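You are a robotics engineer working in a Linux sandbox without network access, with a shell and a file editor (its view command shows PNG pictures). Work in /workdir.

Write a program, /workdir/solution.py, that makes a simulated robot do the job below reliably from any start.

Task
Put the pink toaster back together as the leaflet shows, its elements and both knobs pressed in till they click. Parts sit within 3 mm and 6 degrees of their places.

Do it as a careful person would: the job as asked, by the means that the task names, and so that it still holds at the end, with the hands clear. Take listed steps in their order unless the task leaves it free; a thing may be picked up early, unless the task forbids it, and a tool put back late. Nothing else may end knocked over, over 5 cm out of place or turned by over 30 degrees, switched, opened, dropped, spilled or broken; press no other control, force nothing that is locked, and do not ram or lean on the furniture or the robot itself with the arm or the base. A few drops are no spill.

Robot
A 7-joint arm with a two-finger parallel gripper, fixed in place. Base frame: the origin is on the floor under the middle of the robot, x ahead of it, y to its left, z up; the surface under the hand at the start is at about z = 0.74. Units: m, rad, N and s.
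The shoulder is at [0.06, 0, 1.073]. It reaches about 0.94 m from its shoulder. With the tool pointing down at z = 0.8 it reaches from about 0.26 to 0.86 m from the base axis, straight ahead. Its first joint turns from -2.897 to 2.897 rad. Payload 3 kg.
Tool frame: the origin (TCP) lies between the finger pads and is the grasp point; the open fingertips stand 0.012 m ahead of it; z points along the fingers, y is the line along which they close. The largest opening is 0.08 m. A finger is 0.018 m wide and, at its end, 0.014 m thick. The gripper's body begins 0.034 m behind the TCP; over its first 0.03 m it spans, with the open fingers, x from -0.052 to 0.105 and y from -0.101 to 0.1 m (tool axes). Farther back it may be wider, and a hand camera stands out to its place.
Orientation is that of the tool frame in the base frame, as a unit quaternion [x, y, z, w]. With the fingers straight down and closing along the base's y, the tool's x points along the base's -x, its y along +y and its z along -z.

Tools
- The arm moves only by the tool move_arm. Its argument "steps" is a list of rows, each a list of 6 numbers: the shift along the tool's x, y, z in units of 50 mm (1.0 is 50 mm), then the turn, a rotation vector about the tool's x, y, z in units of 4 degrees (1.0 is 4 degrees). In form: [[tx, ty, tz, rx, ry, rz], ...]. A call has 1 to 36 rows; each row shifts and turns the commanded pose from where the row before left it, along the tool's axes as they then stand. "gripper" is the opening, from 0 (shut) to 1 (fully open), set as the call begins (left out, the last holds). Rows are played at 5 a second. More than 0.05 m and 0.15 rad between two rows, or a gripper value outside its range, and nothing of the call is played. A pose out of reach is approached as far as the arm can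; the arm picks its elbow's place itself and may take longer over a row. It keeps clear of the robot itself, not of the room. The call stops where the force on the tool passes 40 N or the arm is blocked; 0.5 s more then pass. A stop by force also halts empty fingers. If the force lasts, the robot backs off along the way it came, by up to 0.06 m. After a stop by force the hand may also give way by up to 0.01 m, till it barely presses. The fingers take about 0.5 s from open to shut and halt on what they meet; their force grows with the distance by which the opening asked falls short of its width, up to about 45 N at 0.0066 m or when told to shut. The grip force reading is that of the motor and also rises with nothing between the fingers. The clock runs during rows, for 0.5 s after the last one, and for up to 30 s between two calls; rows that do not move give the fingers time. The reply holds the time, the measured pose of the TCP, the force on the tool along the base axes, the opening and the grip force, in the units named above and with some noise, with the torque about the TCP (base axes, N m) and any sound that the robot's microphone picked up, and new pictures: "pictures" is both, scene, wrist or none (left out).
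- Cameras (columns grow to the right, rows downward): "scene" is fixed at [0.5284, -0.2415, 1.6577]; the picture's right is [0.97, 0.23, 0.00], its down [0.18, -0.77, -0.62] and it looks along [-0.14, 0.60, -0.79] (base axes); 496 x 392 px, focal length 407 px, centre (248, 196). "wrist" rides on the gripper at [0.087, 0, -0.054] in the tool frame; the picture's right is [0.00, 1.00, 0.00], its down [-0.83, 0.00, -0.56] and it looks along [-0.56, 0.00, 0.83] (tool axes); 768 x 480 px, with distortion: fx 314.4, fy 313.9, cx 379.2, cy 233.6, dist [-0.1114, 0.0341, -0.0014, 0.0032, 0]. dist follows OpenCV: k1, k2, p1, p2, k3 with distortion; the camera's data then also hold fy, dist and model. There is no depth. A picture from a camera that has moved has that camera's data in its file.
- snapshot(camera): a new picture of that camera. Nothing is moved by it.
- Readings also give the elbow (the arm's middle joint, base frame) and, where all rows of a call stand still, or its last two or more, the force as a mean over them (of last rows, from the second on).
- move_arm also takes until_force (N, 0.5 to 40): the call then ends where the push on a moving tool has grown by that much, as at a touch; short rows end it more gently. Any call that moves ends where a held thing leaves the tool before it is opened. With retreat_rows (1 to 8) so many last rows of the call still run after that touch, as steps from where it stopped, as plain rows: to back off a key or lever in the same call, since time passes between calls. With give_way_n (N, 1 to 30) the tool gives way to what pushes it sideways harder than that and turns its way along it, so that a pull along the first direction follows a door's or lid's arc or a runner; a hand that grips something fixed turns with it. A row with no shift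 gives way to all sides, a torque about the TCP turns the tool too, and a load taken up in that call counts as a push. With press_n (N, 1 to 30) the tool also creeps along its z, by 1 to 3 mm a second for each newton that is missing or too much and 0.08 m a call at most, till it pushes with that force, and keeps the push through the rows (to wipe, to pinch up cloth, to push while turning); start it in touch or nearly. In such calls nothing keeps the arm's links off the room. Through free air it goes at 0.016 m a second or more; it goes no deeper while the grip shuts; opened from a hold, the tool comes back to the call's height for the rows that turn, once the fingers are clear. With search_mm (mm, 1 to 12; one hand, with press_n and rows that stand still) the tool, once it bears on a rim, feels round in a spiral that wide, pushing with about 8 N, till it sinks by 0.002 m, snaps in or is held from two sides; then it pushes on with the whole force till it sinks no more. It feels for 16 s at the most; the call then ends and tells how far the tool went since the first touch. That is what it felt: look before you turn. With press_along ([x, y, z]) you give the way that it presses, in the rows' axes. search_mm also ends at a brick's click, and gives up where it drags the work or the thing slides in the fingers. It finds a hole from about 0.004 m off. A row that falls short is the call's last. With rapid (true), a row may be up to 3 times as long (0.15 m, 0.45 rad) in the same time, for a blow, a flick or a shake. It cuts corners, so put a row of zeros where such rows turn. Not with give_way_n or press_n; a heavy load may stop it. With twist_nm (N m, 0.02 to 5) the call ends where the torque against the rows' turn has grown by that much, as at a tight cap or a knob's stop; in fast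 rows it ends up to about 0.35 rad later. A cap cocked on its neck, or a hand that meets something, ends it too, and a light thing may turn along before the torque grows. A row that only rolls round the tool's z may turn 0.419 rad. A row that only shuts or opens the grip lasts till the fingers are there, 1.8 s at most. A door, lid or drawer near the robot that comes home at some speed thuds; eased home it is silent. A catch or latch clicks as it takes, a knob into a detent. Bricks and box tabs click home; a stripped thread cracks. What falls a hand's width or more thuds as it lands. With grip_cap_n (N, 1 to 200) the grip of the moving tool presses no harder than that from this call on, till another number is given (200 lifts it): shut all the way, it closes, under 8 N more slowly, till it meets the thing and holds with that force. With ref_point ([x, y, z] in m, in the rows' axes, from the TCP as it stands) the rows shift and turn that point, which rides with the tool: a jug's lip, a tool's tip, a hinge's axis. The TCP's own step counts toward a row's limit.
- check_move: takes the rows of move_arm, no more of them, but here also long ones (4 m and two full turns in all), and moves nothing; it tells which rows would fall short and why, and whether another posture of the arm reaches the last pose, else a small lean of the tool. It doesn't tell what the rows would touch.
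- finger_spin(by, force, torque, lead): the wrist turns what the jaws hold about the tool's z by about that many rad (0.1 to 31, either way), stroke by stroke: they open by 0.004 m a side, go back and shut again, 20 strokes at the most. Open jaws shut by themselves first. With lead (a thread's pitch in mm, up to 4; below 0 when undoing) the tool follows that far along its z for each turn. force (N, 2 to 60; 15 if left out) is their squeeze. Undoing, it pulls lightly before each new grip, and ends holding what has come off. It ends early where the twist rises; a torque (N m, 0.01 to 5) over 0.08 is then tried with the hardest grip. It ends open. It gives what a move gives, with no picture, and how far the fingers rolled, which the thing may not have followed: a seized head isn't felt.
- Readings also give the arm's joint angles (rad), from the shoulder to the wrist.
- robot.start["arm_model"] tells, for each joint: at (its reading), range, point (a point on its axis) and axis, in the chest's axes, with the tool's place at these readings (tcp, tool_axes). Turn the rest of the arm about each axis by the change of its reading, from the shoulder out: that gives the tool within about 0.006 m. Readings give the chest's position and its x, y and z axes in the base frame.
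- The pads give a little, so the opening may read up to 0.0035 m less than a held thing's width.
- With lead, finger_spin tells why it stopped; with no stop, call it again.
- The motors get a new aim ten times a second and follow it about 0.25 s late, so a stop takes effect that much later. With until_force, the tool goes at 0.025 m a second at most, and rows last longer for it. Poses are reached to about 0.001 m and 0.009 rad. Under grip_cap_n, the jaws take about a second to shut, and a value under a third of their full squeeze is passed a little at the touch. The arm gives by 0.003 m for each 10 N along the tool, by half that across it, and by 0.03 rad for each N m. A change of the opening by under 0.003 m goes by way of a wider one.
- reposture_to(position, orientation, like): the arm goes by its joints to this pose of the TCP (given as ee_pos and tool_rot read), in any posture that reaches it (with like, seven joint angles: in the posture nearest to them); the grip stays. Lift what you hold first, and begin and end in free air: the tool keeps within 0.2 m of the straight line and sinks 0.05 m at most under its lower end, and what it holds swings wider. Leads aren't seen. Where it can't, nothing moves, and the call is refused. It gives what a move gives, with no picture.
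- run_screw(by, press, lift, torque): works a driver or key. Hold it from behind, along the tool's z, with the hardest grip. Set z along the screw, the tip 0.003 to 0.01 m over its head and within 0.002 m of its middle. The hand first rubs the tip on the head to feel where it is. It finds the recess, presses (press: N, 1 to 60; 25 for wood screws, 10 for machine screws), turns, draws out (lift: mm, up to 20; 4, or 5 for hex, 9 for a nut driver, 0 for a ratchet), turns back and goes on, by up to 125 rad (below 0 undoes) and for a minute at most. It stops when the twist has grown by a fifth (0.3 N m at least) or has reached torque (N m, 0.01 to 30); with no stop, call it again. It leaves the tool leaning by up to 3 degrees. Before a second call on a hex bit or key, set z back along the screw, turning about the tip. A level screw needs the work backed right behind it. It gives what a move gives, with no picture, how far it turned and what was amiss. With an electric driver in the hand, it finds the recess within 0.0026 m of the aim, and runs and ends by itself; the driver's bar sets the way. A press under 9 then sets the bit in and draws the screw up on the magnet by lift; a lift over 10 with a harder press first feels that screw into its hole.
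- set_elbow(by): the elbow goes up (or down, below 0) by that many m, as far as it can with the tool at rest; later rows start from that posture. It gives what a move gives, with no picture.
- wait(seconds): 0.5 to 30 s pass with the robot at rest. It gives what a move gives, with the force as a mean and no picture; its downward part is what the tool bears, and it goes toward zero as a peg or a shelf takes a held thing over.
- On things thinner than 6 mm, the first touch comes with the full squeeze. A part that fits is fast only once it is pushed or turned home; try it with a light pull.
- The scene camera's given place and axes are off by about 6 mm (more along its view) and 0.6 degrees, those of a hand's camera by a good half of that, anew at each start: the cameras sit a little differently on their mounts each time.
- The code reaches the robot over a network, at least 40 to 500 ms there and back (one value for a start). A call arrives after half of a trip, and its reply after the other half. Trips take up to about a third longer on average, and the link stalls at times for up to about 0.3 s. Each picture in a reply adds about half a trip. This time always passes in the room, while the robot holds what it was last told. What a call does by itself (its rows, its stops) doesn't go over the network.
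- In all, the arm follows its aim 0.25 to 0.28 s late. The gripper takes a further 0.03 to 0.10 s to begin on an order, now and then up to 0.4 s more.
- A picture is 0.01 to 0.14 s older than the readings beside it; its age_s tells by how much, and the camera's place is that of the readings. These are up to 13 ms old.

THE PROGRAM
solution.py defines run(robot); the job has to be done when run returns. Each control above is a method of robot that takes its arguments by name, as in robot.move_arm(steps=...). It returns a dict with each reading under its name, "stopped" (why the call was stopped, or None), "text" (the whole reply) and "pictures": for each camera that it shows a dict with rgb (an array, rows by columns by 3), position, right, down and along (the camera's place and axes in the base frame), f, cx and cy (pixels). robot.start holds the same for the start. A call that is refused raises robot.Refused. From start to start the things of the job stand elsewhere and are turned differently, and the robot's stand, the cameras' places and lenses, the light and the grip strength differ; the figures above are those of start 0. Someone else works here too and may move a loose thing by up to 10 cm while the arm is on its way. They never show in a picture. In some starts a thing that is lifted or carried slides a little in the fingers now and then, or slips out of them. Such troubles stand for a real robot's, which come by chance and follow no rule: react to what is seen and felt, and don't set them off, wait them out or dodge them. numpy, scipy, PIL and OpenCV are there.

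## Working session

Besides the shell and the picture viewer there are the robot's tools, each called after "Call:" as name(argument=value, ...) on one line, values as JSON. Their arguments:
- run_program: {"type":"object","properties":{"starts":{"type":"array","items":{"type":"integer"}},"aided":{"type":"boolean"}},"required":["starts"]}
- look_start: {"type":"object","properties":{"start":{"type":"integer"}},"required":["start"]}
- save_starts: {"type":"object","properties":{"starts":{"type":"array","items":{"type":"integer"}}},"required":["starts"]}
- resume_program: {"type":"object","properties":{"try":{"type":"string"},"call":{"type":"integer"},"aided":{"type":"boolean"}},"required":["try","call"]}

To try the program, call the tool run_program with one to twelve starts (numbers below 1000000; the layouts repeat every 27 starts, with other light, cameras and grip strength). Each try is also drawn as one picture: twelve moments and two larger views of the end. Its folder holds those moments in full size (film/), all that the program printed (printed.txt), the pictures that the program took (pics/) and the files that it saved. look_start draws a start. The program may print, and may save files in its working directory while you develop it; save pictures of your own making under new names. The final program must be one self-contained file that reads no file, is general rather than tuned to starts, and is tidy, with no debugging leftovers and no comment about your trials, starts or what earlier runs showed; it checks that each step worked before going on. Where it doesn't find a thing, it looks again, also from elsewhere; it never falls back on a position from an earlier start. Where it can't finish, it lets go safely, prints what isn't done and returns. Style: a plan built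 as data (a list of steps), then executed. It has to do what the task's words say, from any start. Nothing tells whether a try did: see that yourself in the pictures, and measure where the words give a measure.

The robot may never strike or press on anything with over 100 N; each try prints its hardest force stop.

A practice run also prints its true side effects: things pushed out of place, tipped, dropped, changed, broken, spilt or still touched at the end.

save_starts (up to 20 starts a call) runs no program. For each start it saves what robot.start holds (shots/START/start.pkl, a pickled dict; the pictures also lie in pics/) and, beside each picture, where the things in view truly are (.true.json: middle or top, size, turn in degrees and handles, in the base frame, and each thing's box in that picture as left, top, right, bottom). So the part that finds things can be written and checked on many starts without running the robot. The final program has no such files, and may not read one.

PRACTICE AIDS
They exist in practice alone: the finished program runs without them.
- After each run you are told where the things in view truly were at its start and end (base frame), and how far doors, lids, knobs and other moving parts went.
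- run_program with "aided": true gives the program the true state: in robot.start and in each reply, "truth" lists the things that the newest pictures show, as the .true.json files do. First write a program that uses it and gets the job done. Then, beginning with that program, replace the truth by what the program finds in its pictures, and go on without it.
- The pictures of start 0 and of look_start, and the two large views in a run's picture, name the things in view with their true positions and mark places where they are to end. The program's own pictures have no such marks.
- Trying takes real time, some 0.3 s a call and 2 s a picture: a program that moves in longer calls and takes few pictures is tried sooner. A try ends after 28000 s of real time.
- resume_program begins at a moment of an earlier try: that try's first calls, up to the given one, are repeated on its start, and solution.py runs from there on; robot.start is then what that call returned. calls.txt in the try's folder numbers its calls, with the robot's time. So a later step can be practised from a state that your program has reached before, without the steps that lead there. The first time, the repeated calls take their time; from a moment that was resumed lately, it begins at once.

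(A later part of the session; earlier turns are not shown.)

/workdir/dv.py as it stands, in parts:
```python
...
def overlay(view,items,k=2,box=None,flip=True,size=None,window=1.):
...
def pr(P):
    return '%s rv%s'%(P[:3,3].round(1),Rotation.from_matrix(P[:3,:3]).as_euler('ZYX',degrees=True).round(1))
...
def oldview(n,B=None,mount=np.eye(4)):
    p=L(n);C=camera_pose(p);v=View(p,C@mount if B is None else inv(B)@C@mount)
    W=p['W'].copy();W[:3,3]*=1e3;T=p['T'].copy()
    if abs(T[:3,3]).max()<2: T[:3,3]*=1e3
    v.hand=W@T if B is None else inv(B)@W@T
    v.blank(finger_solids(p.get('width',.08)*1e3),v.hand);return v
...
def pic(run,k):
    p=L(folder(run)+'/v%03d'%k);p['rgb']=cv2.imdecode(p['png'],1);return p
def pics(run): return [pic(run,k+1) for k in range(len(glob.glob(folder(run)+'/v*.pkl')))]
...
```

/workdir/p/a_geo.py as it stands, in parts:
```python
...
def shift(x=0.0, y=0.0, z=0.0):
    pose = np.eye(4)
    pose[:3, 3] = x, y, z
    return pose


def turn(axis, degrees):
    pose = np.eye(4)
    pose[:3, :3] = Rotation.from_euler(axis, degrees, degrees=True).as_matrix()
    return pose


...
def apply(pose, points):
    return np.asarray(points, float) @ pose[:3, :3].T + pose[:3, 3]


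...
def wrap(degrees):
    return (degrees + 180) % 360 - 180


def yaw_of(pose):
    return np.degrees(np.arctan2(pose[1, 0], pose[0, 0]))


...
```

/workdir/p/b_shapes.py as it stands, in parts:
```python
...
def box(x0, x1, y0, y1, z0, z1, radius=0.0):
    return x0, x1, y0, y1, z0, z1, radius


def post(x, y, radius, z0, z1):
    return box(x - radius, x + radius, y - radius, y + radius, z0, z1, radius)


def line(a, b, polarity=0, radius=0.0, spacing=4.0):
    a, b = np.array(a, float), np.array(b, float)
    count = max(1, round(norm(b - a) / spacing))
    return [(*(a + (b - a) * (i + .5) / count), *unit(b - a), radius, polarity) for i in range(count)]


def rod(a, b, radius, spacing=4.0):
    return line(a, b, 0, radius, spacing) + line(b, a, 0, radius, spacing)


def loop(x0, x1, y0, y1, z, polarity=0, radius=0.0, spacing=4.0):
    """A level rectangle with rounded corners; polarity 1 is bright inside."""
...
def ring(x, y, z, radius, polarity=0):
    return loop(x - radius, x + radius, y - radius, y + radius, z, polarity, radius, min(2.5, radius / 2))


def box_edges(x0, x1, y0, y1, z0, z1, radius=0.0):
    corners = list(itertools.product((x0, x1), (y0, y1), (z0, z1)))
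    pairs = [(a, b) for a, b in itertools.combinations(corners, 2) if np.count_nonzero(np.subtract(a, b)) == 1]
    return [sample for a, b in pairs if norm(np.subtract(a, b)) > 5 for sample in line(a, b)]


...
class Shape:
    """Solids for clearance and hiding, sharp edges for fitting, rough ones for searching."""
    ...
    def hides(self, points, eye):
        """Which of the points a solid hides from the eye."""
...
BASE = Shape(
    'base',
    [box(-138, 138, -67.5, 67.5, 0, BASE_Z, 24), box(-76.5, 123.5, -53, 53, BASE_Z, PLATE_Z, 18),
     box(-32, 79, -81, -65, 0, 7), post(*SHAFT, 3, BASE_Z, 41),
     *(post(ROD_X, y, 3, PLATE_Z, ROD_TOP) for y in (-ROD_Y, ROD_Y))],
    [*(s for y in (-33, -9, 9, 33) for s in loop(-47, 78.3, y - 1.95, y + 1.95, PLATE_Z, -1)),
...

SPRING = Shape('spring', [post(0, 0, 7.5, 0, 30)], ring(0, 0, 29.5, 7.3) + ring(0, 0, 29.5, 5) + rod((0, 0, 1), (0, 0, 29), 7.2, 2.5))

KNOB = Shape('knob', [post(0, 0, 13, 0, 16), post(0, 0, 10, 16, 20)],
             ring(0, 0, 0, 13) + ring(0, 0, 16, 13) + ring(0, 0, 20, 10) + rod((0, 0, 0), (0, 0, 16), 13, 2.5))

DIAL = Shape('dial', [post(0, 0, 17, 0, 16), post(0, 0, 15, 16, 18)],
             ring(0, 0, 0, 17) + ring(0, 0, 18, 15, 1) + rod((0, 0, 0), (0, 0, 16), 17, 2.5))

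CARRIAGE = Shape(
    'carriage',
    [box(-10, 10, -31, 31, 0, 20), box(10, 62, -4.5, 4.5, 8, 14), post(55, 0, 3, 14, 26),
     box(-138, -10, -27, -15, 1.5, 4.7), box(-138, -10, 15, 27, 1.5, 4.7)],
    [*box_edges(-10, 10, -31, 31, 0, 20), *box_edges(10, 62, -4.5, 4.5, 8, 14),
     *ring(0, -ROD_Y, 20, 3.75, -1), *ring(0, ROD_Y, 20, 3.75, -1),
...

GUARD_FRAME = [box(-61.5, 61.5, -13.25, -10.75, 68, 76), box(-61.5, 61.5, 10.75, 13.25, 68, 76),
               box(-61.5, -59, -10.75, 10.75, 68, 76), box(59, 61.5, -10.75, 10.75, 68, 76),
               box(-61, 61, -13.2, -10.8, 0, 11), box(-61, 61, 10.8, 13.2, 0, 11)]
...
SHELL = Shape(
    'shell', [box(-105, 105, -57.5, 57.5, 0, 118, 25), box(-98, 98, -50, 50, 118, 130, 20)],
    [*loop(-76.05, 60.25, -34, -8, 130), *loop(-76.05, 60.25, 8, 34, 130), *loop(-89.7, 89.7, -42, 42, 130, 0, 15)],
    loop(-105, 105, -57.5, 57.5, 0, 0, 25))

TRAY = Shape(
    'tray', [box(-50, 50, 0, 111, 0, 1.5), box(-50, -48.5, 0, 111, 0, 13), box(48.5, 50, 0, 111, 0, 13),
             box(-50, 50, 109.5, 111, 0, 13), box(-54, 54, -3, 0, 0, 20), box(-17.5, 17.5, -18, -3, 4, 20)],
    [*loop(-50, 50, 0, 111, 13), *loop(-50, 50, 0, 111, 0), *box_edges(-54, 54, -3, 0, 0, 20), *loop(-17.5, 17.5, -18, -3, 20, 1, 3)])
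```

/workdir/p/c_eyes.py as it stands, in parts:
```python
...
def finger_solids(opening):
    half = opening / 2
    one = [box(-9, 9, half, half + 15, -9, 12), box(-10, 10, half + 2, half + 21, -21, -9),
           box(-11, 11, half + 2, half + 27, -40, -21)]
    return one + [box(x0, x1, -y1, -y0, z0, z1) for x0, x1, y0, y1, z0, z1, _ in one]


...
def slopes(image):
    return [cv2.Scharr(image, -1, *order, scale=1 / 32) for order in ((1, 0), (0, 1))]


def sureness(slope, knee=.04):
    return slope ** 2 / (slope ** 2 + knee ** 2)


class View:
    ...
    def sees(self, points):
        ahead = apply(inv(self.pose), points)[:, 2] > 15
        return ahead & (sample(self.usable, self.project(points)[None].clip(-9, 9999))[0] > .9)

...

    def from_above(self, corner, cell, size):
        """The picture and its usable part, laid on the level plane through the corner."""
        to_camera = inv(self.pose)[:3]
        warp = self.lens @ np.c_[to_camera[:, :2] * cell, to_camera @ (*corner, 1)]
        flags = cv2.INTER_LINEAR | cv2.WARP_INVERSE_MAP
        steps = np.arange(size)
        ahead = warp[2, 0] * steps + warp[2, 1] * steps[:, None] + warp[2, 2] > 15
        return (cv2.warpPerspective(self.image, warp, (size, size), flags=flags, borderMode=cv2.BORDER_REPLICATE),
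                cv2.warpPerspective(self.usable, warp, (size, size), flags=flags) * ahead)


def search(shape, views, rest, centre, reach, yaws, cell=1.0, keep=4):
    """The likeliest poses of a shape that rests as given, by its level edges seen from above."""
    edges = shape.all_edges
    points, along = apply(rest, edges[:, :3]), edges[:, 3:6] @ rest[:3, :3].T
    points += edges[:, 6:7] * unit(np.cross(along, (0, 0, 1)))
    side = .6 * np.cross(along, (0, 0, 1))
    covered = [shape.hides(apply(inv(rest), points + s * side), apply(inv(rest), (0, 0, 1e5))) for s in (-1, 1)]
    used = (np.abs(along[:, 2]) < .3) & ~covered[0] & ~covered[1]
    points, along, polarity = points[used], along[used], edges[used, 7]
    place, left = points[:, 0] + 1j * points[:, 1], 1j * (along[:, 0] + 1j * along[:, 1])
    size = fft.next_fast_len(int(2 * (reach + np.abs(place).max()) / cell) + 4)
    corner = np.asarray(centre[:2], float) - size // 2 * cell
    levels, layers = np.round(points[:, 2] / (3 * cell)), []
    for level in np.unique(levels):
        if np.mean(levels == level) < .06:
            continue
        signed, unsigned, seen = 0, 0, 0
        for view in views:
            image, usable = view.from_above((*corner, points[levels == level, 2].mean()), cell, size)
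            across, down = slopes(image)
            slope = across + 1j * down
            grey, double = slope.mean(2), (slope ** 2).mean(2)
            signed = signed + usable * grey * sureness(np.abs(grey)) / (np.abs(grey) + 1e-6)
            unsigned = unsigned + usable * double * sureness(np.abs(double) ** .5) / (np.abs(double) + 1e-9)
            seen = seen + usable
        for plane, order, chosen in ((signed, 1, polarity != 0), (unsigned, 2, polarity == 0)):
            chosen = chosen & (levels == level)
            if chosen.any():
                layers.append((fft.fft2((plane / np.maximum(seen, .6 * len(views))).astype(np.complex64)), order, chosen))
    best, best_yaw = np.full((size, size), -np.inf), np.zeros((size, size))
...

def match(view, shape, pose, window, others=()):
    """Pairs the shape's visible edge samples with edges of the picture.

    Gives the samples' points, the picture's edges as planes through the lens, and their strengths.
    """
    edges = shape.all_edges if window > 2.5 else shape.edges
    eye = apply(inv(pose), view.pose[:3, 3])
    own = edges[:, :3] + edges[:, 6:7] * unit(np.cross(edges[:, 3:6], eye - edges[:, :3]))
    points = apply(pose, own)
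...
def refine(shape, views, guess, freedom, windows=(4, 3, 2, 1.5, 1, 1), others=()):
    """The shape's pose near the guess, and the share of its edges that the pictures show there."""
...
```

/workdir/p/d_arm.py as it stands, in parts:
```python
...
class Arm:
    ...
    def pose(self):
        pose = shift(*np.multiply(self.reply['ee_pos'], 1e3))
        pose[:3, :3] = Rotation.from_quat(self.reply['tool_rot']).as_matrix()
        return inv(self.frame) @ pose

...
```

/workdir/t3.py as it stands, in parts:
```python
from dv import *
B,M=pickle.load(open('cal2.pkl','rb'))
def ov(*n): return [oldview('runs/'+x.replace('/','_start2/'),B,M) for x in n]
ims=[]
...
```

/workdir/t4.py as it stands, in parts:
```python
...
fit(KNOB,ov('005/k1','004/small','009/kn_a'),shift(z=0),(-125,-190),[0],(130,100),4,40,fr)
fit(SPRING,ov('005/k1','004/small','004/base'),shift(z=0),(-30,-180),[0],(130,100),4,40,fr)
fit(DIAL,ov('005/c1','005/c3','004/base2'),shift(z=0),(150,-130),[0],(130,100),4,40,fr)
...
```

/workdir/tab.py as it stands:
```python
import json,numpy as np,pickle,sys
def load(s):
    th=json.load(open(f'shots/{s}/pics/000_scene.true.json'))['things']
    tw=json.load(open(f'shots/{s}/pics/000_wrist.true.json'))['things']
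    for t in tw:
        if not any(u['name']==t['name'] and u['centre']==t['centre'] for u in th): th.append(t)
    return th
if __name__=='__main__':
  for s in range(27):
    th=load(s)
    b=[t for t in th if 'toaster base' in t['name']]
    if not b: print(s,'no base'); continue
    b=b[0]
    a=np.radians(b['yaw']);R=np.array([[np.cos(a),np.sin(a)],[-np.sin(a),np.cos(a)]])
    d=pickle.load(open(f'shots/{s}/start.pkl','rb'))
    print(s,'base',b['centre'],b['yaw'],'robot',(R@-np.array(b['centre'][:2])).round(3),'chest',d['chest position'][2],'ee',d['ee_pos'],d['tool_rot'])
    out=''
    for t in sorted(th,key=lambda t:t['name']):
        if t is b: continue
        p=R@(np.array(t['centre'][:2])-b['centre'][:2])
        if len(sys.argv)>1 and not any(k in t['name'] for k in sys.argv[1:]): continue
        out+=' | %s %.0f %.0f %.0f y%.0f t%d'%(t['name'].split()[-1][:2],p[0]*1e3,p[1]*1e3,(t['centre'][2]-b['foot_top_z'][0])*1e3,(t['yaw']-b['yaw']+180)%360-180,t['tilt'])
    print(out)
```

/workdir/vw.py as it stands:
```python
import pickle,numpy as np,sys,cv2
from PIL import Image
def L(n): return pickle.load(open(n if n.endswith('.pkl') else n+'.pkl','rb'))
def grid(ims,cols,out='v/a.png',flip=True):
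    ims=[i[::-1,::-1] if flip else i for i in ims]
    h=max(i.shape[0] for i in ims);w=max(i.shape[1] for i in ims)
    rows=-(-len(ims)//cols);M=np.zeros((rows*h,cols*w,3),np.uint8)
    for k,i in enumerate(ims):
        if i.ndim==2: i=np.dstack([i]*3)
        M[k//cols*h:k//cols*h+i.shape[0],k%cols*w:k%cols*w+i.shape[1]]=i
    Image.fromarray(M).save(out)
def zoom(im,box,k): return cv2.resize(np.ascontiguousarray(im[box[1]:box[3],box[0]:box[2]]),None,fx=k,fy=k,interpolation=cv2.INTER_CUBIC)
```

View /workdir/v/a.png

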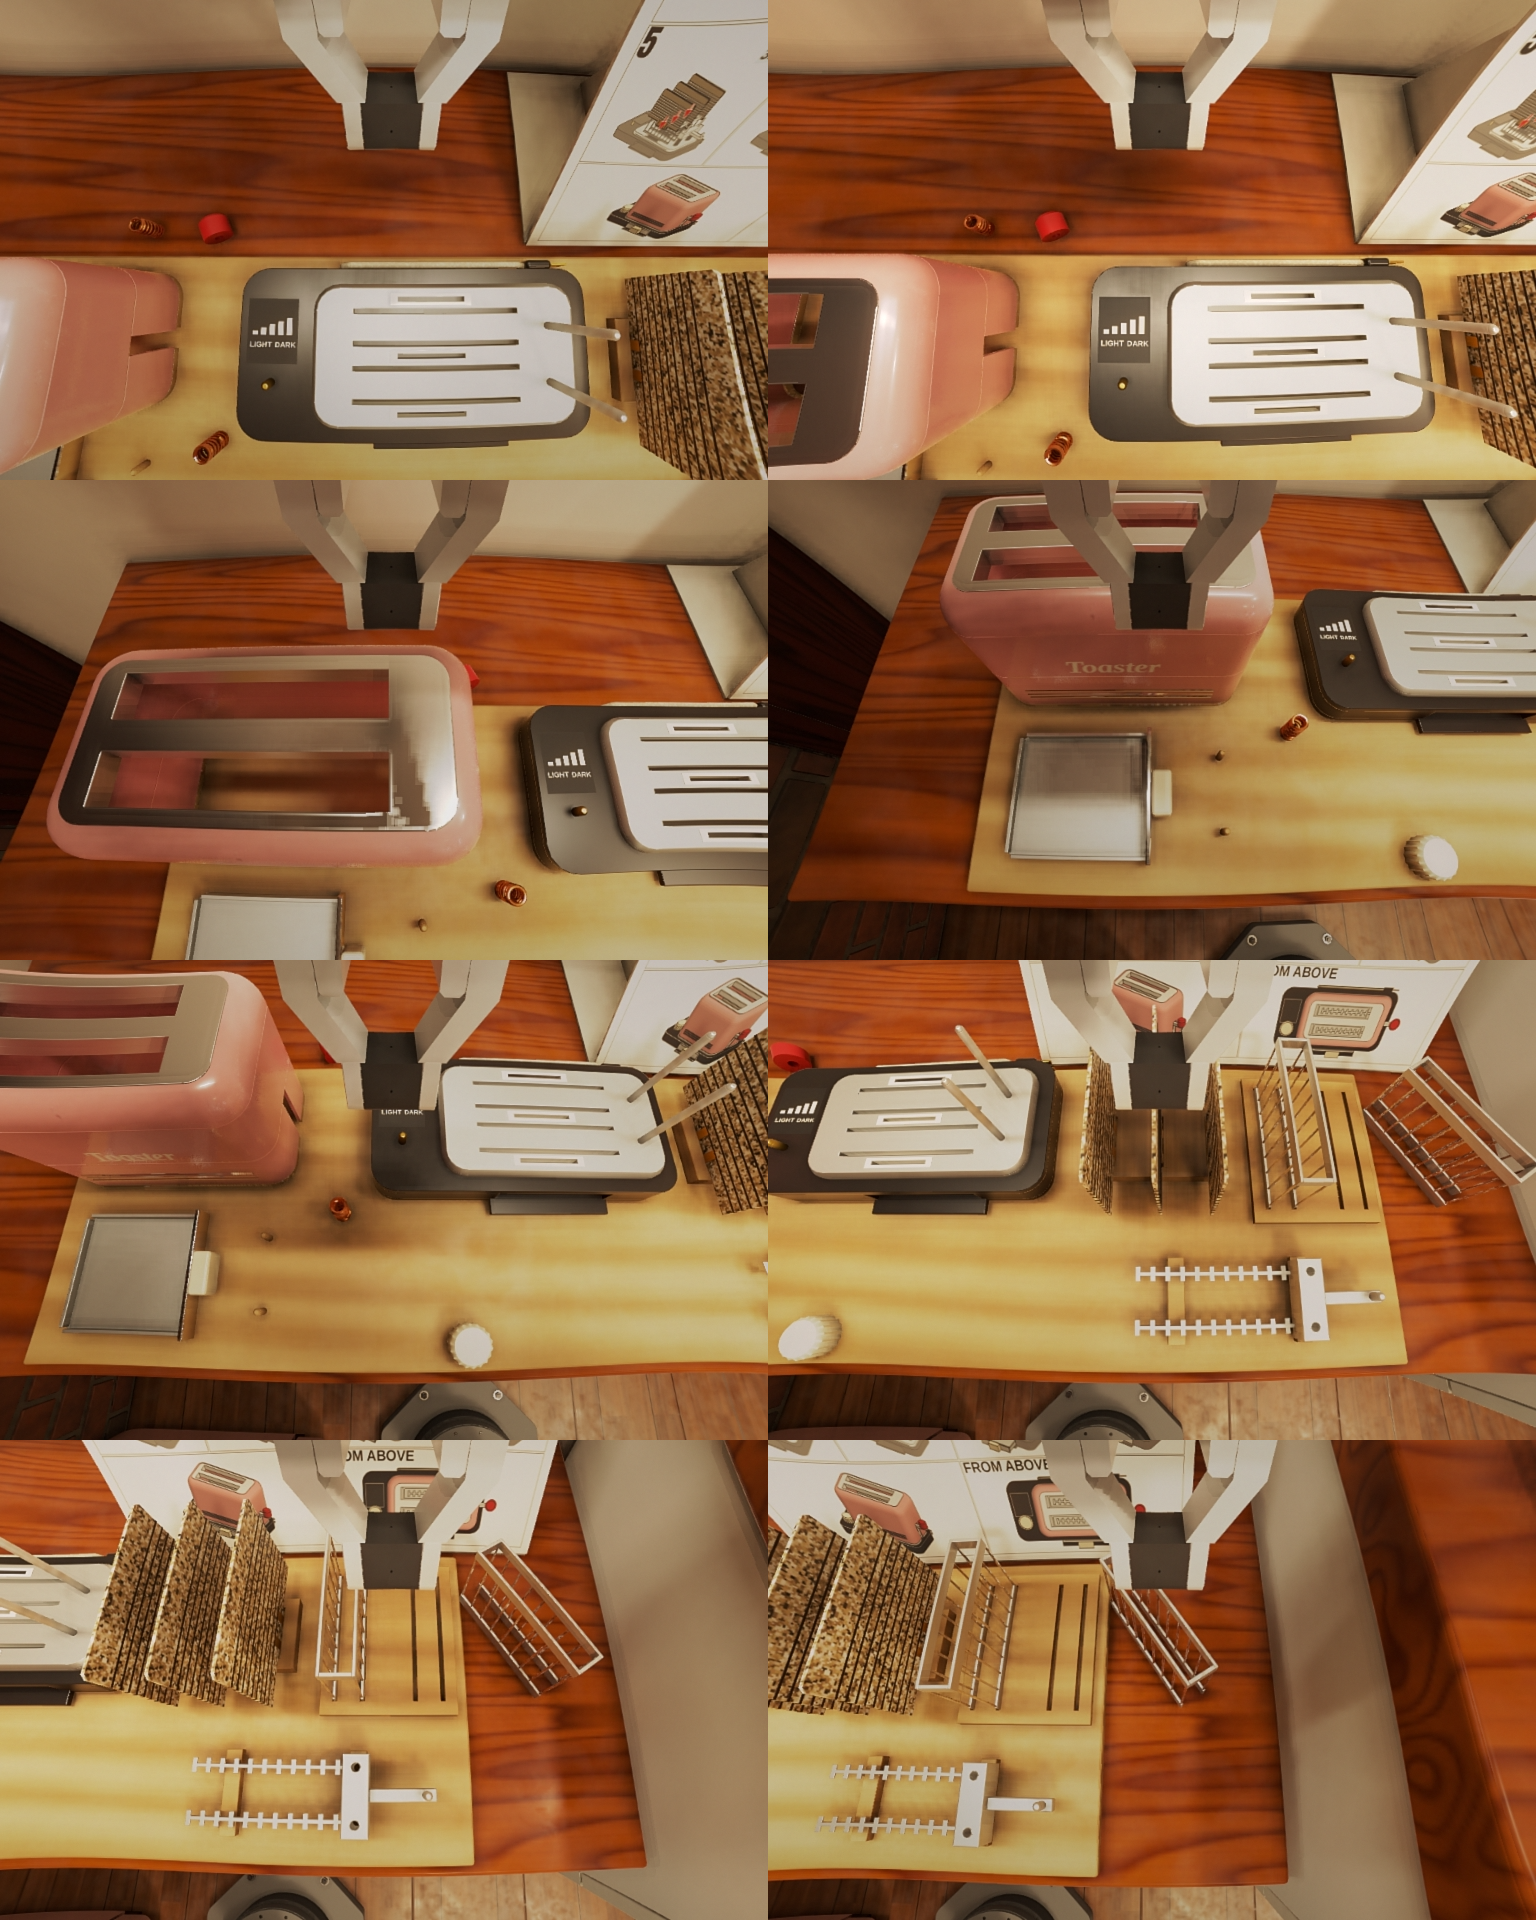

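```bash
cd /workdir && python3 - <<'E'
s=open('p/c_eyes.py').read()
a=s.index('    def from_above');b=s.index('def match(')
s=s[:a]+'''    def from_above(self, corner, cell, size):
        """The picture laid on the level plane through the corner, and how much each cell of it tells."""
        to_camera = inv(self.pose)[:3]
        warp = self.lens @ np.c_[to_camera[:, :2] * cell, to_camera @ (*corner, 1)]
        flags = cv2.INTER_LINEAR | cv2.WARP_INVERSE_MAP
        columns, rows = np.arange(size[0]), np.arange(size[1])[:, None]
        ahead = warp[2, 0] * columns + warp[2, 1] * rows + warp[2, 2] > 15
        x, y, z = self.pose[:3, 3] - corner
        steep = z ** 2 / (z ** 2 + (columns * cell - x) ** 2 + (rows * cell - y) ** 2)
        return (cv2.warpPerspective(self.image, warp, size, flags=flags, borderMode=cv2.BORDER_REPLICATE),
                cv2.warpPerspective(self.usable, warp, size, flags=flags) * (ahead * steep ** 2).astype(np.float32))


def edge_planes(views, corner, cell, size):
    """The edges that the views agree on in a level plane, as complex directions, with and without sign."""
    signed, unsigned, seen = 0, 0, 0
    for view in views:
        image, weight = view.from_above(corner, cell, size)
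        if weight.max() < .05:
            continue
        across, down = slopes(image)
        slope = across + 1j * down
        grey, double = slope.mean(2), (slope ** 2).mean(2)
        signed = signed + weight * grey * sureness(np.abs(grey)) / (np.abs(grey) + 1e-6)
        unsigned = unsigned + weight * double * sureness(np.abs(double) ** .5) / (np.abs(double) + 1e-9)
        seen = seen + weight
    return [np.broadcast_to(plane / (seen + .3), size[::-1]).astype(np.complex64) for plane in (signed, unsigned)]


def search(shape, views, rest, area, period=360, cell=1.5, keep=4):
    """The likeliest poses within the area of a shape that rests as given, by its level edges."""
    edges = shape.all_edges
    points, along = apply(rest, edges[:, :3]), edges[:, 3:6] @ rest[:3, :3].T
    side = np.cross(along, (0, 0, 1))
    points += edges[:, 6:7] * side
    covered = [shape.hides(apply(inv(rest), points + s * side), apply(inv(rest), (0, 0, 1e5))) for s in (-.6, .6)]
    used = (np.abs(along[:, 2]) < .3) & ~covered[0] & ~covered[1]
    points, along, polarity = points[used], along[used], edges[used, 7]
    middle = (points[:, :2].min(0) + points[:, :2].max(0)) / 2
    place, left = (points[:, :2] - middle) @ (1, 1j), along[:, :2] @ (1j, -1)
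    radius = np.abs(place).max()
    low, high = np.array(area[0::2], float), np.array(area[1::2], float)
    corner = low - radius
    size = tuple(fft.next_fast_len(int(n) + 2) for n in (high - low + 2 * radius) / cell)
    levels, layers = np.round(points[:, 2] / (3 * cell)), []
    for level in np.unique(levels):
        if np.mean(levels == level) > .08:
            planes = edge_planes(views, (*corner, points[levels == level, 2].mean()), cell, size)
            for order, chosen in ((1, polarity != 0), (2, polarity == 0)):
                if (chosen & (levels == level)).any():
                    layers.append((fft.fft2(planes[order - 1]), order, chosen & (levels == level)))
    best, best_yaw = np.full(size[::-1], -np.inf, np.float32), np.zeros(size[::-1])
    for yaw in np.arange(0, period, np.degrees(1.5 * cell / radius)):
        spin, total = np.exp(1j * np.radians(yaw)), 0
        for spectrum, order, chosen in layers:
            at = place[chosen] * spin / cell
            pattern = np.zeros(size[::-1], np.complex64)
            np.add.at(pattern, (np.rint(at.imag).astype(int), np.rint(at.real).astype(int)),
                      (left[chosen] * spin) ** order * (polarity[chosen] if order == 1 else 1))
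            total = total + spectrum * fft.fft2(pattern).conj()
        score = cv2.GaussianBlur(np.ascontiguousarray(fft.ifft2(total).real), (0, 0), .6)
        best_yaw[score > best] = yaw
        best = np.maximum(best, score)
    first, last = int(radius / cell), ((high - corner) / cell).astype(int) + 1
    best, best_yaw = (plane[first:last[1], first:last[0]].copy() for plane in (best, best_yaw))
    poses = []
    for _ in range(keep):
        row, column = np.unravel_index(best.argmax(), best.shape)
        centre = corner + cell * np.array([first + column, first + row])
        poses.append(shift(*centre) @ turn('z', best_yaw[row, column]) @ shift(*-middle) @ rest)
        cv2.circle(best, (int(column), int(row)), 5, -np.inf, -1)
    return poses


'''+s[b:]
s=s.replace('''half + 15, -9, 12), box(-10, 10, half + 2, half + 21, -21, -9),
           box(-11, 11, half + 2, half + 27, -40, -21)]''','''half + 14.5, -9, 12.4), box(-9.5, 9.5, half + 3, half + 21, -19, -9),
           box(-11, 11, half + 3, half + 27, -40, -19)]''')
open('p/c_eyes.py','w').write(s)
s=open('p/b_shapes.py').read()
a=s.index('SPRING = ');b=s.index('CARRIAGE = ')
s=s[:a]+'''SPRING = Shape('spring', [post(0, 0, 7.5, 0, 30)],
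               ring(0, 0, 1, 7.4) + ring(0, 0, 29, 7.4) + rod((0, 0, 1), (0, 0, 29), 7.2, 2.5))

KNOB = Shape('knob', [post(0, 0, 13, 0, 17), post(0, 0, 10.5, 17, 20)],
             ring(0, 0, 0, 13) + ring(0, 0, 0, 3.5) + ring(0, 0, 17, 13) + ring(0, 0, 20, 10.3)
             + rod((0, 0, 0), (0, 0, 17), 13, 2.5))

DIAL = Shape('dial', [post(0, 0, 17, 0, 16), post(0, 0, 14, 16, 18)],
             ring(0, 0, 0, 16.8) + ring(0, 0, 0, 3.5) + ring(0, 0, 18, 14, 1) + rod((0, 0, 0), (0, 0, 16), 16.8, 2.5))

'''+s[b:]
open('p/b_shapes.py','w').write(s)
E
cat > fitdim.py <<'E'
"coordinate search of shape dimensions"
from dv import *
def fitdims(make,dims,sets,fr=(3,3,3,2,2,2),steps=(1,.5,.25),fixed=()):
    dims=dict(dims)
    def ev(d,upd=False):
        sh=make(**d);t=0
        for s in sets:
            P,q=refine(sh,s[0],s[1],fr,(1.5,1),s[2] if len(s)>2 else ());t+=q
            if upd: s[1]=P
        return t/len(sets)
    ev(dims,True);best=ev(dims,True);print('start',round(best,3))
    for st in steps:
        for it in range(3):
            ch=False
            for k in dims:
                if k in fixed: continue
                for sg in (1,-1):
                    d=dict(dims);d[k]=round(d[k]+sg*st,2);q=ev(d)
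                    if q>best+.001: dims,best,ch=d,q,True;best=ev(d,True);break
            if not ch: break
    print(round(best,3),dims,[pr(s[1]) for s in sets[:3]]);return dims
def tr_in(p,name,frame=None):
    frame=p['frame'] if frame is None else frame
    th=p['truth'];th=th['things'] if isinstance(th,dict) else th
    return [(apply(inv(frame),np.array(t['centre'])*1e3),wrap(t['yaw']-yaw_of(frame)),t['tilt'],t['size']) for t in th if name in t['name']]
E
cat > t6.py <<'E'
from fitdim import *
B,M=pickle.load(open('cal2.pkl','rb'))
def ov(*n): return [oldview('runs/'+x.replace('/','_start2/'),B,M) for x in n]
print({t['name']:t['size'] for t in pic(27,11)['truth']+pic(27,14)['truth']})
def tray(w,l,h,pw,ph,pt,hw,hd,hz,t):
    return Shape('tray',[box(-w,w,0,l,0,1.5),box(-w,-w+t,0,l,0,h),box(w-t,w,0,l,0,h),box(-w,w,l-t,l,0,h),box(-pw,pw,-pt,0,0,ph),box(-hw,hw,-hd,-pt,4,hz)],
     [*loop(-w,w,0,l,h),*loop(-w+t,w-t,0,l-t,1.5),*loop(-w,w,0,l,0),*box_edges(-pw,pw,-pt,0,0,ph),*loop(-hw,hw,-hd,-pt,hz,1,3)])
P=shift(-287,-132,0)@turn('z',90)
S=[[ov('005/t1','005/t2','004/tray'),P]]+[[[view(pic(s,k)) for k in (10,11)],P] for s in (27,55,87)]
d=fitdims(tray,dict(w=50,l=104,h=11,pw=54,ph=19,pt=2,hw=17.5,hd=17,hz=19,t=1.5),S,(3,3,.3,.3,.3,2))
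ims=[overlay(v,[(tray(**d),S[0][1])],2.5,size=(330,200)) for v in S[0][0][:2]]
def guard(l,w,t,h,fl,fy,ft,fh,wx):
    F=[box(-l,l,-w,-w+t,h,76),box(-l,l,w-t,w,h,76),box(-l,-l+t,-w+t,w-t,h,76),box(l-t,l,-w+t,w-t,h,76),box(-fl,fl,-fy-ft,-fy+ft,0,fh),box(-fl,fl,fy-ft,fy+ft,0,fh)]
    Wi=[(x,y) for x in np.linspace(-wx,wx,9) for y in (-fy,fy)]
    return Shape('g',F+[post(x,y,.8,fh,h) for x,y in Wi],[*(s for f in F for s in box_edges(*f)),*(s for x,y in Wi for s in rod((x,y,14),(x,y,65),.8,10))])
S=[[ov('004/gu','005/g1','005/g2'),shift(413.6,-12,0)@turn('z',90)],[[view(pic(27,k)) for k in (14,15,16)],shift(494.5,-10,-12)@turn('z',123)]]
d=fitdims(guard,dict(l=61.5,w=13.25,t=2.5,h=68,fl=61,fy=12,ft=1.2,fh=11,wx=60),S,steps=(.5,.25))
def el(l,b,z0,dz,t,ll):
    return Shape('e',[box(-l,l,-t,t,b,99)],[*box_edges(-l,l,-t,t,b,99),*(s for i in range(9) for y in (-t,t) for s in rod((-ll,y,z0+i*dz),(ll,y,z0+i*dz),.6,12))])
def lean(x,a=3): return shift(x,-12,0)@turn('z',90)@shift(z=49)@turn('x',-a)@shift(z=-49)
S=[[ov('004/el','005/e1','004/base'),lean(190)],[[view(pic(27,k)) for k in (3,7,12,13)],lean(190)],[[view(pic(27,k)) for k in (13,14,15,16)],lean(276)]]
d=fitdims(el,dict(l=70,b=15,z0=24,dz=6.7,t=1.5,ll=68),S,fixed=('ll',),steps=(.5,.2,.1))
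ims+=[overlay(v,[(el(**d),s[1])],2.5,size=(330,260)) for v,s in ((S[0][0][1],S[0]),(S[2][0][1],S[2]))]
grid(ims,2,flip=False)
E
python3 t6.py
```

```text
{'copper spring': [0.015, 0.015, 0.03], 'bread carriage': [0.2, 0.062, 0.026], 'wire guard': [0.124, 0.027, 0.076], 'pink toaster shell': [0.21, 0.115, 0.13], 'crumb tray': [0.108, 0.13, 0.02], 'heating element': [0.14, 0.003, 0.099], 'red lever knob': [0.026, 0.026, 0.02], 'cream dial': [0.034, 0.034, 0.018], 'toaster base': [0.275, 0.146, 0.116], 'toaster parts board': [0.88, 0.29, 0.028], 'toaster leaflet': [0.42, 0.193, 0.265]}
start 0.477
0.598 {'w': 50.75, 'l': 104.25, 'h': 12.0, 'pw': 53.75, 'ph': 19, 'pt': 2.5, 'hw': 18.0, 'hd': 19.5, 'hz': 19, 't': 2.5} ['[-287.8 -132.5   -0.4] rv[90.1 -0.3  0.5]', '[-287.9 -131.9   -0.2] rv[90.  -0.2  0.5]', '[-286.  -132.1    1.4] rv[90.   0.   0.1]']
start 0.617
0.63 {'l': 61.75, 'w': 13.25, 't': 2.5, 'h': 67.5, 'fl': 60.5, 'fy': 12, 'ft': 1.2, 'fh': 10.5, 'wx': 60.5} ['[413.5 -11.9   0.4] rv[90.1  0.1  0.1]', '[494.5  -9.5 -11.6] rv[122.7   0.1  -0.2]']
start 0.496
0.535 {'l': 69.8, 'b': 15.9, 'z0': 25.5, 'dz': 6.7, 't': 1.5, 'll': 68} ['[191.2 -12.3   0.4] rv[89.8  0.2 -1.8]', '[194.4 -11.5   0.9] rv[90.  -0.2 -3.7]', '[279.8 -12.6   0.5] rv[89.9 -0.  -3.3]']
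```

View /workdir/v/a.png

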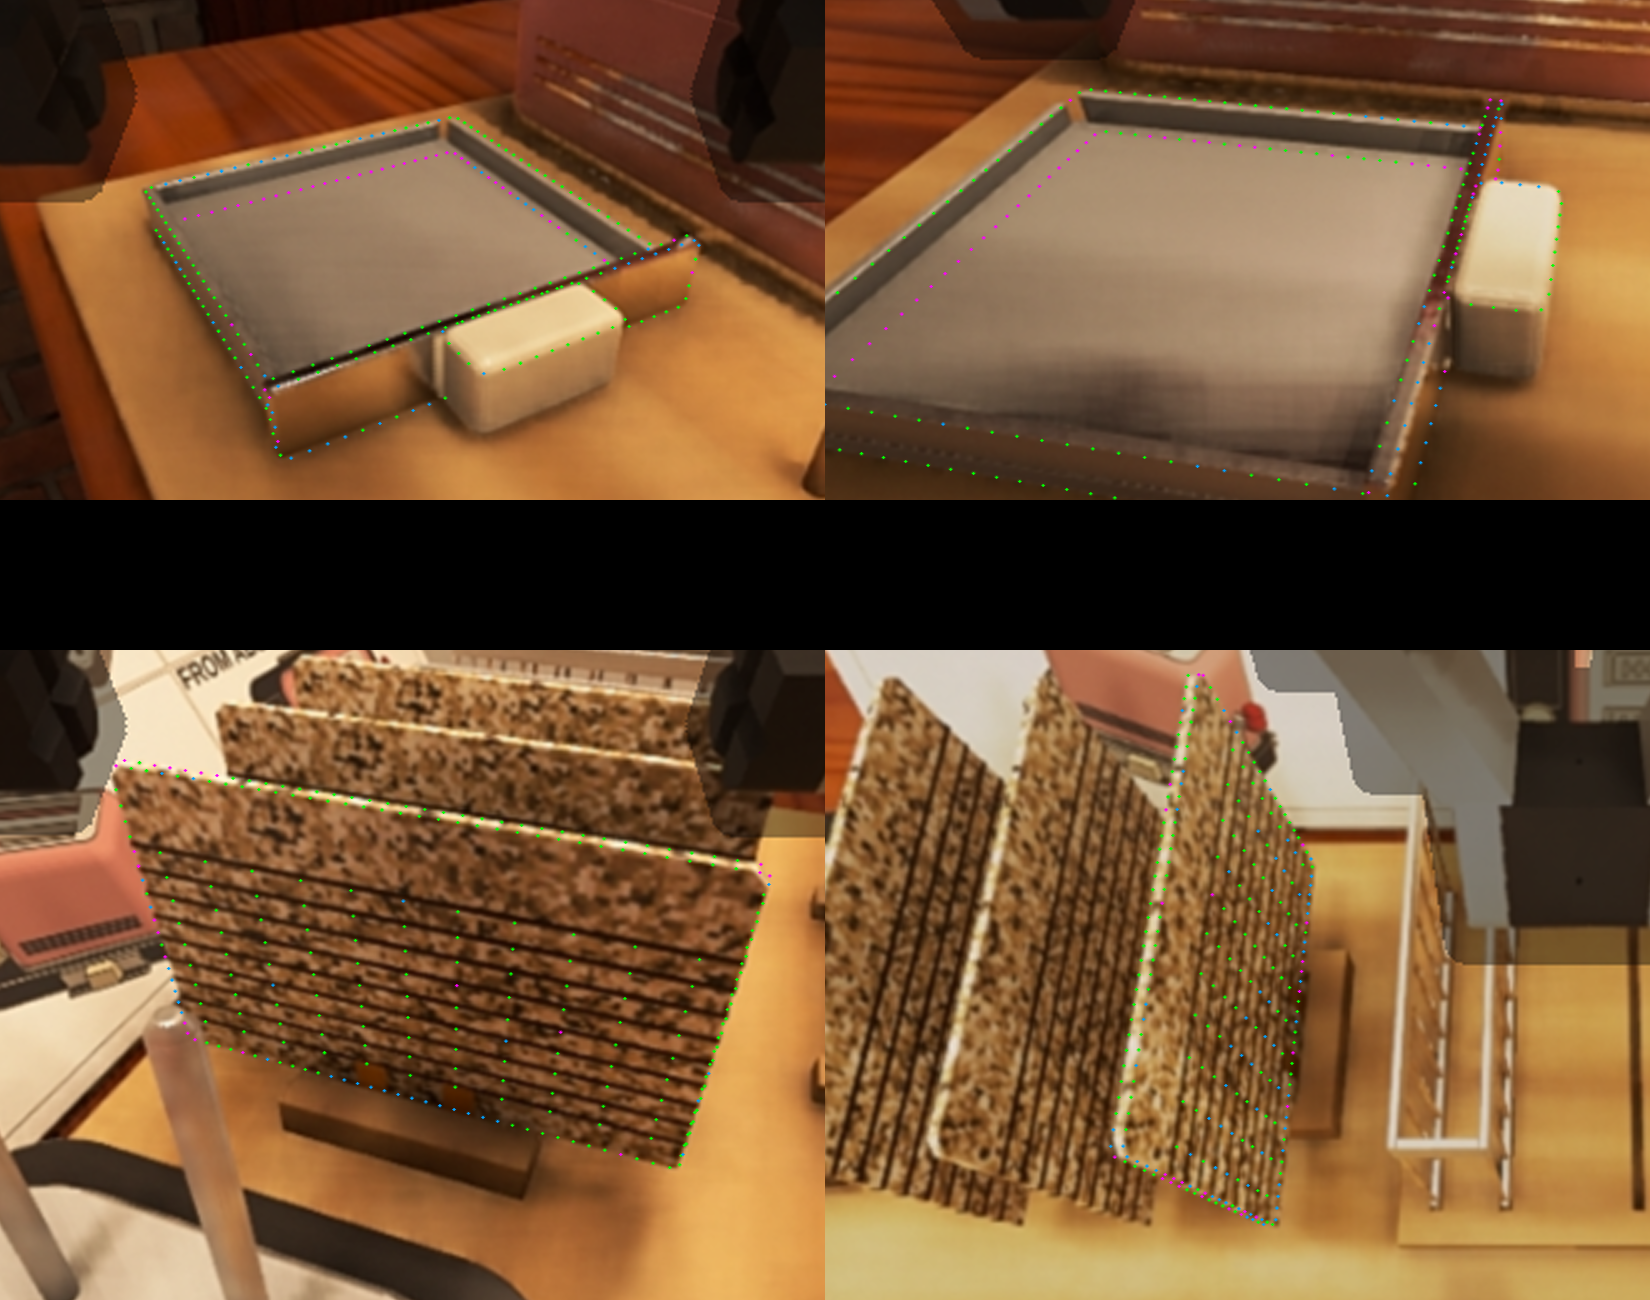

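```bash
cd /workdir && cat > t7.py <<'E'
from fitdim import *
B,M=pickle.load(open('cal2.pkl','rb'))
def ov(*n): return [oldview('runs/'+x.replace('/','_start2/'),B,M) for x in n]
def tray(w,l,h,pw,ph,pt,hw,hd,hz,t,f,l2):
    return Shape('tray',[box(-w,w,0,l2,0,f),box(-w,-w+t,0,l,0,h),box(w-t,w,0,l,0,h),box(-w,w,l-t,l,0,h),box(-pw,pw,-pt,0,0,ph),box(-hw,hw,-hd,-pt,4,hz)],
     [*loop(-w,w,0,l,h),*loop(-w+t,w-t,0,l-t,h),*loop(-w+t,w-t,0,l-t,f),*loop(-w,w,0,l2,0),*box_edges(-pw,pw,-pt,0,0,ph),*loop(-hw,hw,-hd,-pt,hz,1,3)])
P=shift(-287.8,-132.4,0)@turn('z',90)
S=[[ov('005/t1','005/t2','004/tray'),P]]+[[[view(pic(s,k)) for k in (10,11)],P] for s in (27,87,181)]
d=fitdims(tray,dict(w=50.5,l=104.5,h=12,pw=54,ph=20,pt=2.5,hw=18,hd=19,hz=19,t=1.5,f=6,l2=110),S,(3,3,.1,.1,.1,2))
ims=[overlay(v,[(tray(**d),S[0][1])],2.5,size=(330,200)) for v in S[0][0][1:]]
grid(ims,2,flip=False)
E
python3 t7.py
```

```text
start 0.52
0.648 {'w': 50.5, 'l': 105.75, 'h': 12.75, 'pw': 54, 'ph': 19, 'pt': 2.5, 'hw': 18, 'hd': 19.5, 'hz': 19, 't': 2.5, 'f': 7.5, 'l2': 109} ['[-288.  -132.8   -0.5] rv[90.2  0.1  0.4]', '[-287.9 -132.3   -0. ] rv[90.2  0.   0.6]', '[-287.5 -132.4    0.2] rv[90.  -0.1  0.5]']
```

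View /workdir/v/a.png

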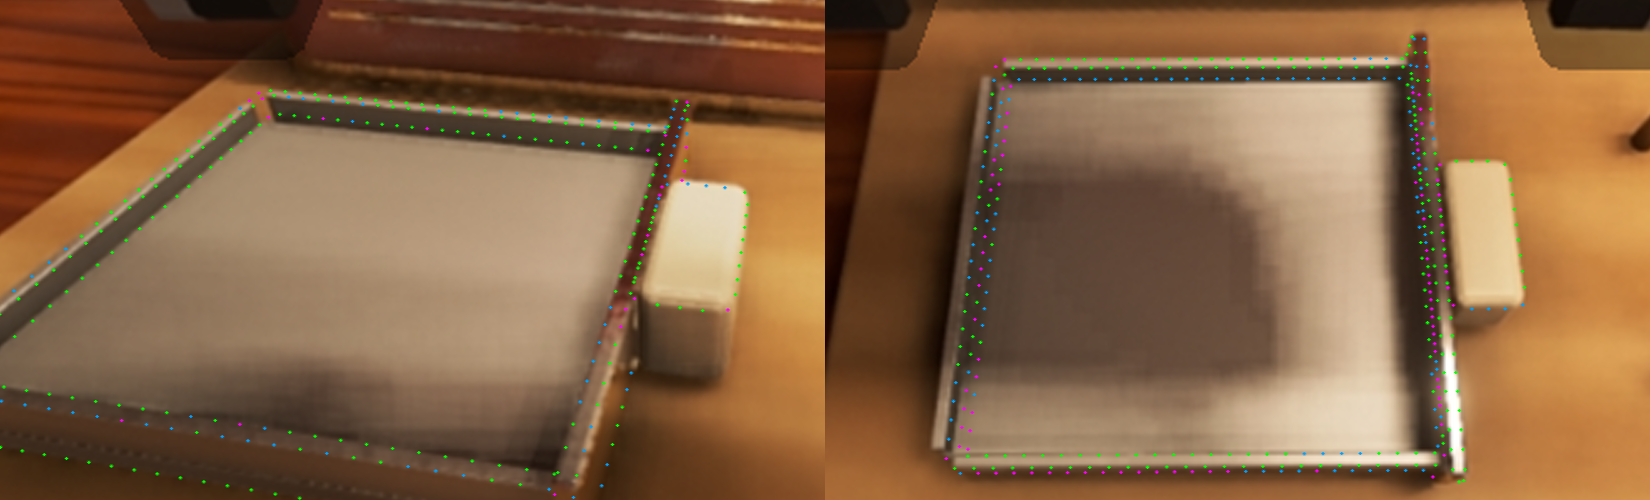

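```bash
cd /workdir && python3 - <<'E'
s=open('p/b_shapes.py').read()
a=s.index('GUARD_FRAME = ');b=s.index('SHELL = ')
s=s[:a]+'''GUARD_FRAME = [box(-61.7, 61.7, -13.25, -10.75, 67.5, 76), box(-61.7, 61.7, 10.75, 13.25, 67.5, 76),
               box(-61.7, -59.2, -10.75, 10.75, 67.5, 76), box(59.2, 61.7, -10.75, 10.75, 67.5, 76),
               box(-61, 61, -13.2, -10.8, 0, 10.5), box(-61, 61, 10.8, 13.2, 0, 10.5)]
GUARD_WIRES = list(itertools.product(np.linspace(-60.3, 60.3, 9), (-12, 12)))
GUARD = Shape(
    'guard', GUARD_FRAME + [post(x, y, .8, 10.5, 67.5) for x, y in GUARD_WIRES],
    [*(s for solid in GUARD_FRAME for s in box_edges(*solid)),
     *(s for x, y in GUARD_WIRES for s in rod((x, y, 14), (x, y, 65), .8, 10))])

ELEMENT = Shape(
    'element', [box(-70, 70, -1.5, 1.5, 15.5, 99), box(-24, 24, -1.5, 1.5, 0, 15.5)],
    [*box_edges(-70, 70, -1.5, 1.5, 15.5, 99),
     *(s for z in np.linspace(25.5, 79, 9) for y in (-1.5, 1.5) for s in rod((-68, y, z), (68, y, z), .6, 24))])

'''+s[b:]
a=s.index('TRAY = ')
s=s[:a]+'''TRAY = Shape(
    'tray', [box(-50.5, 50.5, 0, 110, 0, 6.5), box(-50.5, -48, 0, 105, 0, 13), box(48, 50.5, 0, 105, 0, 13),
             box(-48, 48, 107.5, 110, 0, 13), box(-54, 54, -2.5, 0, 0, 19.5), box(-18, 18, -19.5, -2.5, 3, 19.5)],
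    [*(s for x in (-50.5, -48, 48, 50.5) for s in line((x, 0, 13), (x, 105, 13))),
     *(s for y in (107.5, 110) for s in line((-48, y, 13), (48, y, 13))),
     *loop(-48, 48, 0, 107.5, 6.5), *box_edges(-54, 54, -2.5, 0, 0, 19.5), *loop(-18, 18, -19.5, -2.5, 19, 1, 3)])
'''
open('p/b_shapes.py','w').write(s)
E
cat > t8.py <<'E'
from fitdim import *
AREA=(-520,590,-215,230)
def near(V,P,n=4): return sorted([v for v in V if v.sees(P[None,:3,3])[0]],key=lambda v:norm(v.pose[:3,3]-P[:3,3]))[:n]
lie=lambda r,h:shift(z=r)@turn('x',90)@shift(z=-h/2)
KINDS=[(SHELL,1,[(shift(),360)],2.5,(8,8,6,5,5,4)),(ELEMENT,3,[(shift(),180)],1.5,(5,5,2,6,2,4)),(GUARD,2,[(shift(),180),(lie(13.25,76),360)],1.5,(5,5,5,5,5,4)),
 (CARRIAGE,1,[(shift(z=8),360)],1.5,(5,5,5,3,3,4)),(TRAY,1,[(shift(),360)],2,(5,5,2,1,1,4)),(DIAL,1,[(shift(),1)],1,(4,4,.5,.5,.5,.1)),(KNOB,1,[(shift(),1),(lie(13,20),360)],1,(4,4,.5,.5,.5,.1)),(SPRING,2,[(shift(),1)],1,(4,4,.5,.5,.5,.1))]
def truth(P,name):
    out=[]
    for p in P:
        for t in tr_in(p,name,P[-1]['frame']):
            if all(norm(t[0]-o[0])>8 for o in out): out.append(t)
    return out
for s in map(int,sys.argv[1:]):
    P=pics(s)[:16];V=[view(p,P[-1]['frame'],P[-1]['mount']) for p in P];known=[(BASE,np.eye(4))]
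    for sh,n,rests,cell,fr in KINDS:
        t=time.time();C=[]
        for rest,per in rests:
            for z in ((0,) if sh in (ELEMENT,CARRIAGE,TRAY,SHELL) else (0,-12)):
                C+=search(sh,V,shift(z=z)@rest,AREA,per,cell,keep=3*n+3)
        t1=time.time()-t
        R=sorted([refine(sh,near(V,c@shift(*sh.middle)),c,fr,others=known) for c in C],key=lambda r:-r[1]);out=[]
        for Q,q in R:
            if all(norm(apply(Q,sh.middle)-apply(O,sh.middle))>16 for O,_ in out): out.append((Q,q))
        T=truth(P,sh.name);txt=''
        for Q,q in out[:n+2]:
            m=apply(Q,sh.middle);d=min([m-t[0] for t in T],key=norm)
            txt+=' %.2f%s'%(q,d.round(1) if norm(d)<12 else 'X(%d,%d)'%tuple(m[:2]))
        known+=[(sh,Q) for Q,q in out[:n]]
        print(s,sh.name,'%.0f+%.0fs'%(t1,time.time()-t-t1),txt,flush=True)
E
python3 t8.py 27 211 > o1.txt & python3 t8.py 55 151 > o2.txt; wait; cat o1.txt o2.txt
```

```text
27 shell 2+0s  0.67[ 0.2 -0.  -0.1] 0.17X(35,19) 0.17X(12,19)
27 element 2+1s  0.13X(178,-188) 0.11X(250,-186) 0.10X(283,-185) 0.09X(203,-187) 0.09X(228,-186)
27 guard 11+6s  0.72X(17,28) 0.69X(1,40) 0.67X(-14,40) 0.64[-0.  -0.2  0.1]
27 carriage 11+1s  0.69[ 0.5 -0.8  0. ] 0.44X(239,-152) 0.39X(339,-152)
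27 tray 2+1s  0.66[ 1.  -0.9 -1.3] 0.23X(-340,-158) 0.21X(-339,-115)
27 dial 7+1s  0.39[-0.4 -1.3 -0.3] 0.21X(-185,111)
27 knob 23+2s  0.49[-0.6 -0.1 -0.7] 0.29X(-55,-194) 0.27X(-60,-184)
27 spring 6+1s  0.59[ 0.5 -0.  -0.3] 0.30X(356,-128) 0.23X(371,-164) 0.22X(357,-175)
211 shell 2+0s  0.17X(36,18) 0.16X(10,18) 0.16X(39,-6)
211 element 1+1s  0.14X(292,-185) 0.11X(196,-185) 0.11X(274,-184) 0.09X(246,-186) 0.08X(223,-186)
211 guard 9+5s  0.71X(28,35) 0.67X(8,35) 0.63X(31,39) 0.63X(10,-26)
211 carriage 10+1s  0.67[-0.1 -0.4 -0.1] 0.40X(339,-152) 0.39X(239,-151)
211 tray 2+1s  0.60[ 0.3 -0.2 -1.6] 0.30X(-377,-131) 0.20X(-341,-158)
211 dial 5+1s  0.40[-0.5 -0.6  0. ] 0.22X(-113,-198) 0.12X(468,-55)
211 knob 21+2s  0.65[ 0.1 -0.3  0.1] 0.30X(370,-170) 0.30X(371,-134)
211 spring 5+2s  0.62[ 0.5 -0.4 -0.2] 0.43[-0.2 -0.4  0.1] 0.34X(-112,-199) 0.31X(349,-128)
55 shell 3+1s  0.64[ 0.9 -0.1  0.2] 0.19X(19,17) 0.18X(38,16)
55 element 2+1s  0.15X(262,-181) 0.12X(306,-184) 0.11X(246,-185) 0.10X(284,-184) 0.09X(228,-185)
55 guard 10+6s  0.67X(12,28) 0.67[ 0.8 -0.7  0.6] 0.59[ 1.1 -0.5 -0.4] 0.56X(-8,38)
55 carriage 11+1s  0.74[0.4 0.4 0.1] 0.46X(239,-151) 0.45X(291,-151)
55 tray 2+1s  0.63[ 1.3 -0.3 -1.7] 0.28X(-341,-103) 0.17X(397,-154)
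55 dial 9+1s  0.50[0.6 0.1 0.1] 0.30X(-21,-187)
55 knob 25+2s  0.74[ 0.5 -0.4 -0.1] 0.31X(-122,100) 0.29X(535,-16)
55 spring 10+1s  0.65[ 0.7 -0.5 -0.1] 0.34X(350,-127) 0.33X(71,-72) 0.29X(570,-27)
151 shell 2+0s  0.65[-0.6 -0.9  0.1] 0.19X(40,15) 0.18X(5,15)
151 element 2+1s  0.17X(245,-186) 0.14X(189,-187) 0.14X(282,-186) 0.14X(208,-187) 0.10X(305,-184)
151 guard 8+6s  0.73X(17,31) 0.59[-1.  -0.3 -0.8] 0.53[-0.1 -0.6 -0.7] 0.52X(0,40)
151 carriage 10+1s  0.68[-0.4  0.1 -0.7] 0.42X(240,-151) 0.37X(339,-151)
151 tray 2+1s  0.57[ 0.8 -1.  -1.4] 0.25X(-339,-116) 0.21X(-340,-160)
151 dial 5+1s  0.37[-1.2 -0.1 -0.2] 0.23X(-10,-180) 0.12X(-281,-135)
151 knob 20+2s  0.62[-0.4 -0.5 -0.6] 0.34X(-180,-71) 0.33X(463,-23)
151 spring 4+1s  0.56[-0.5 -0.5 -0.4] 0.52[ 0.2  0.  -0.3] 0.44X(-11,-182) 0.29X(560,-21)
```

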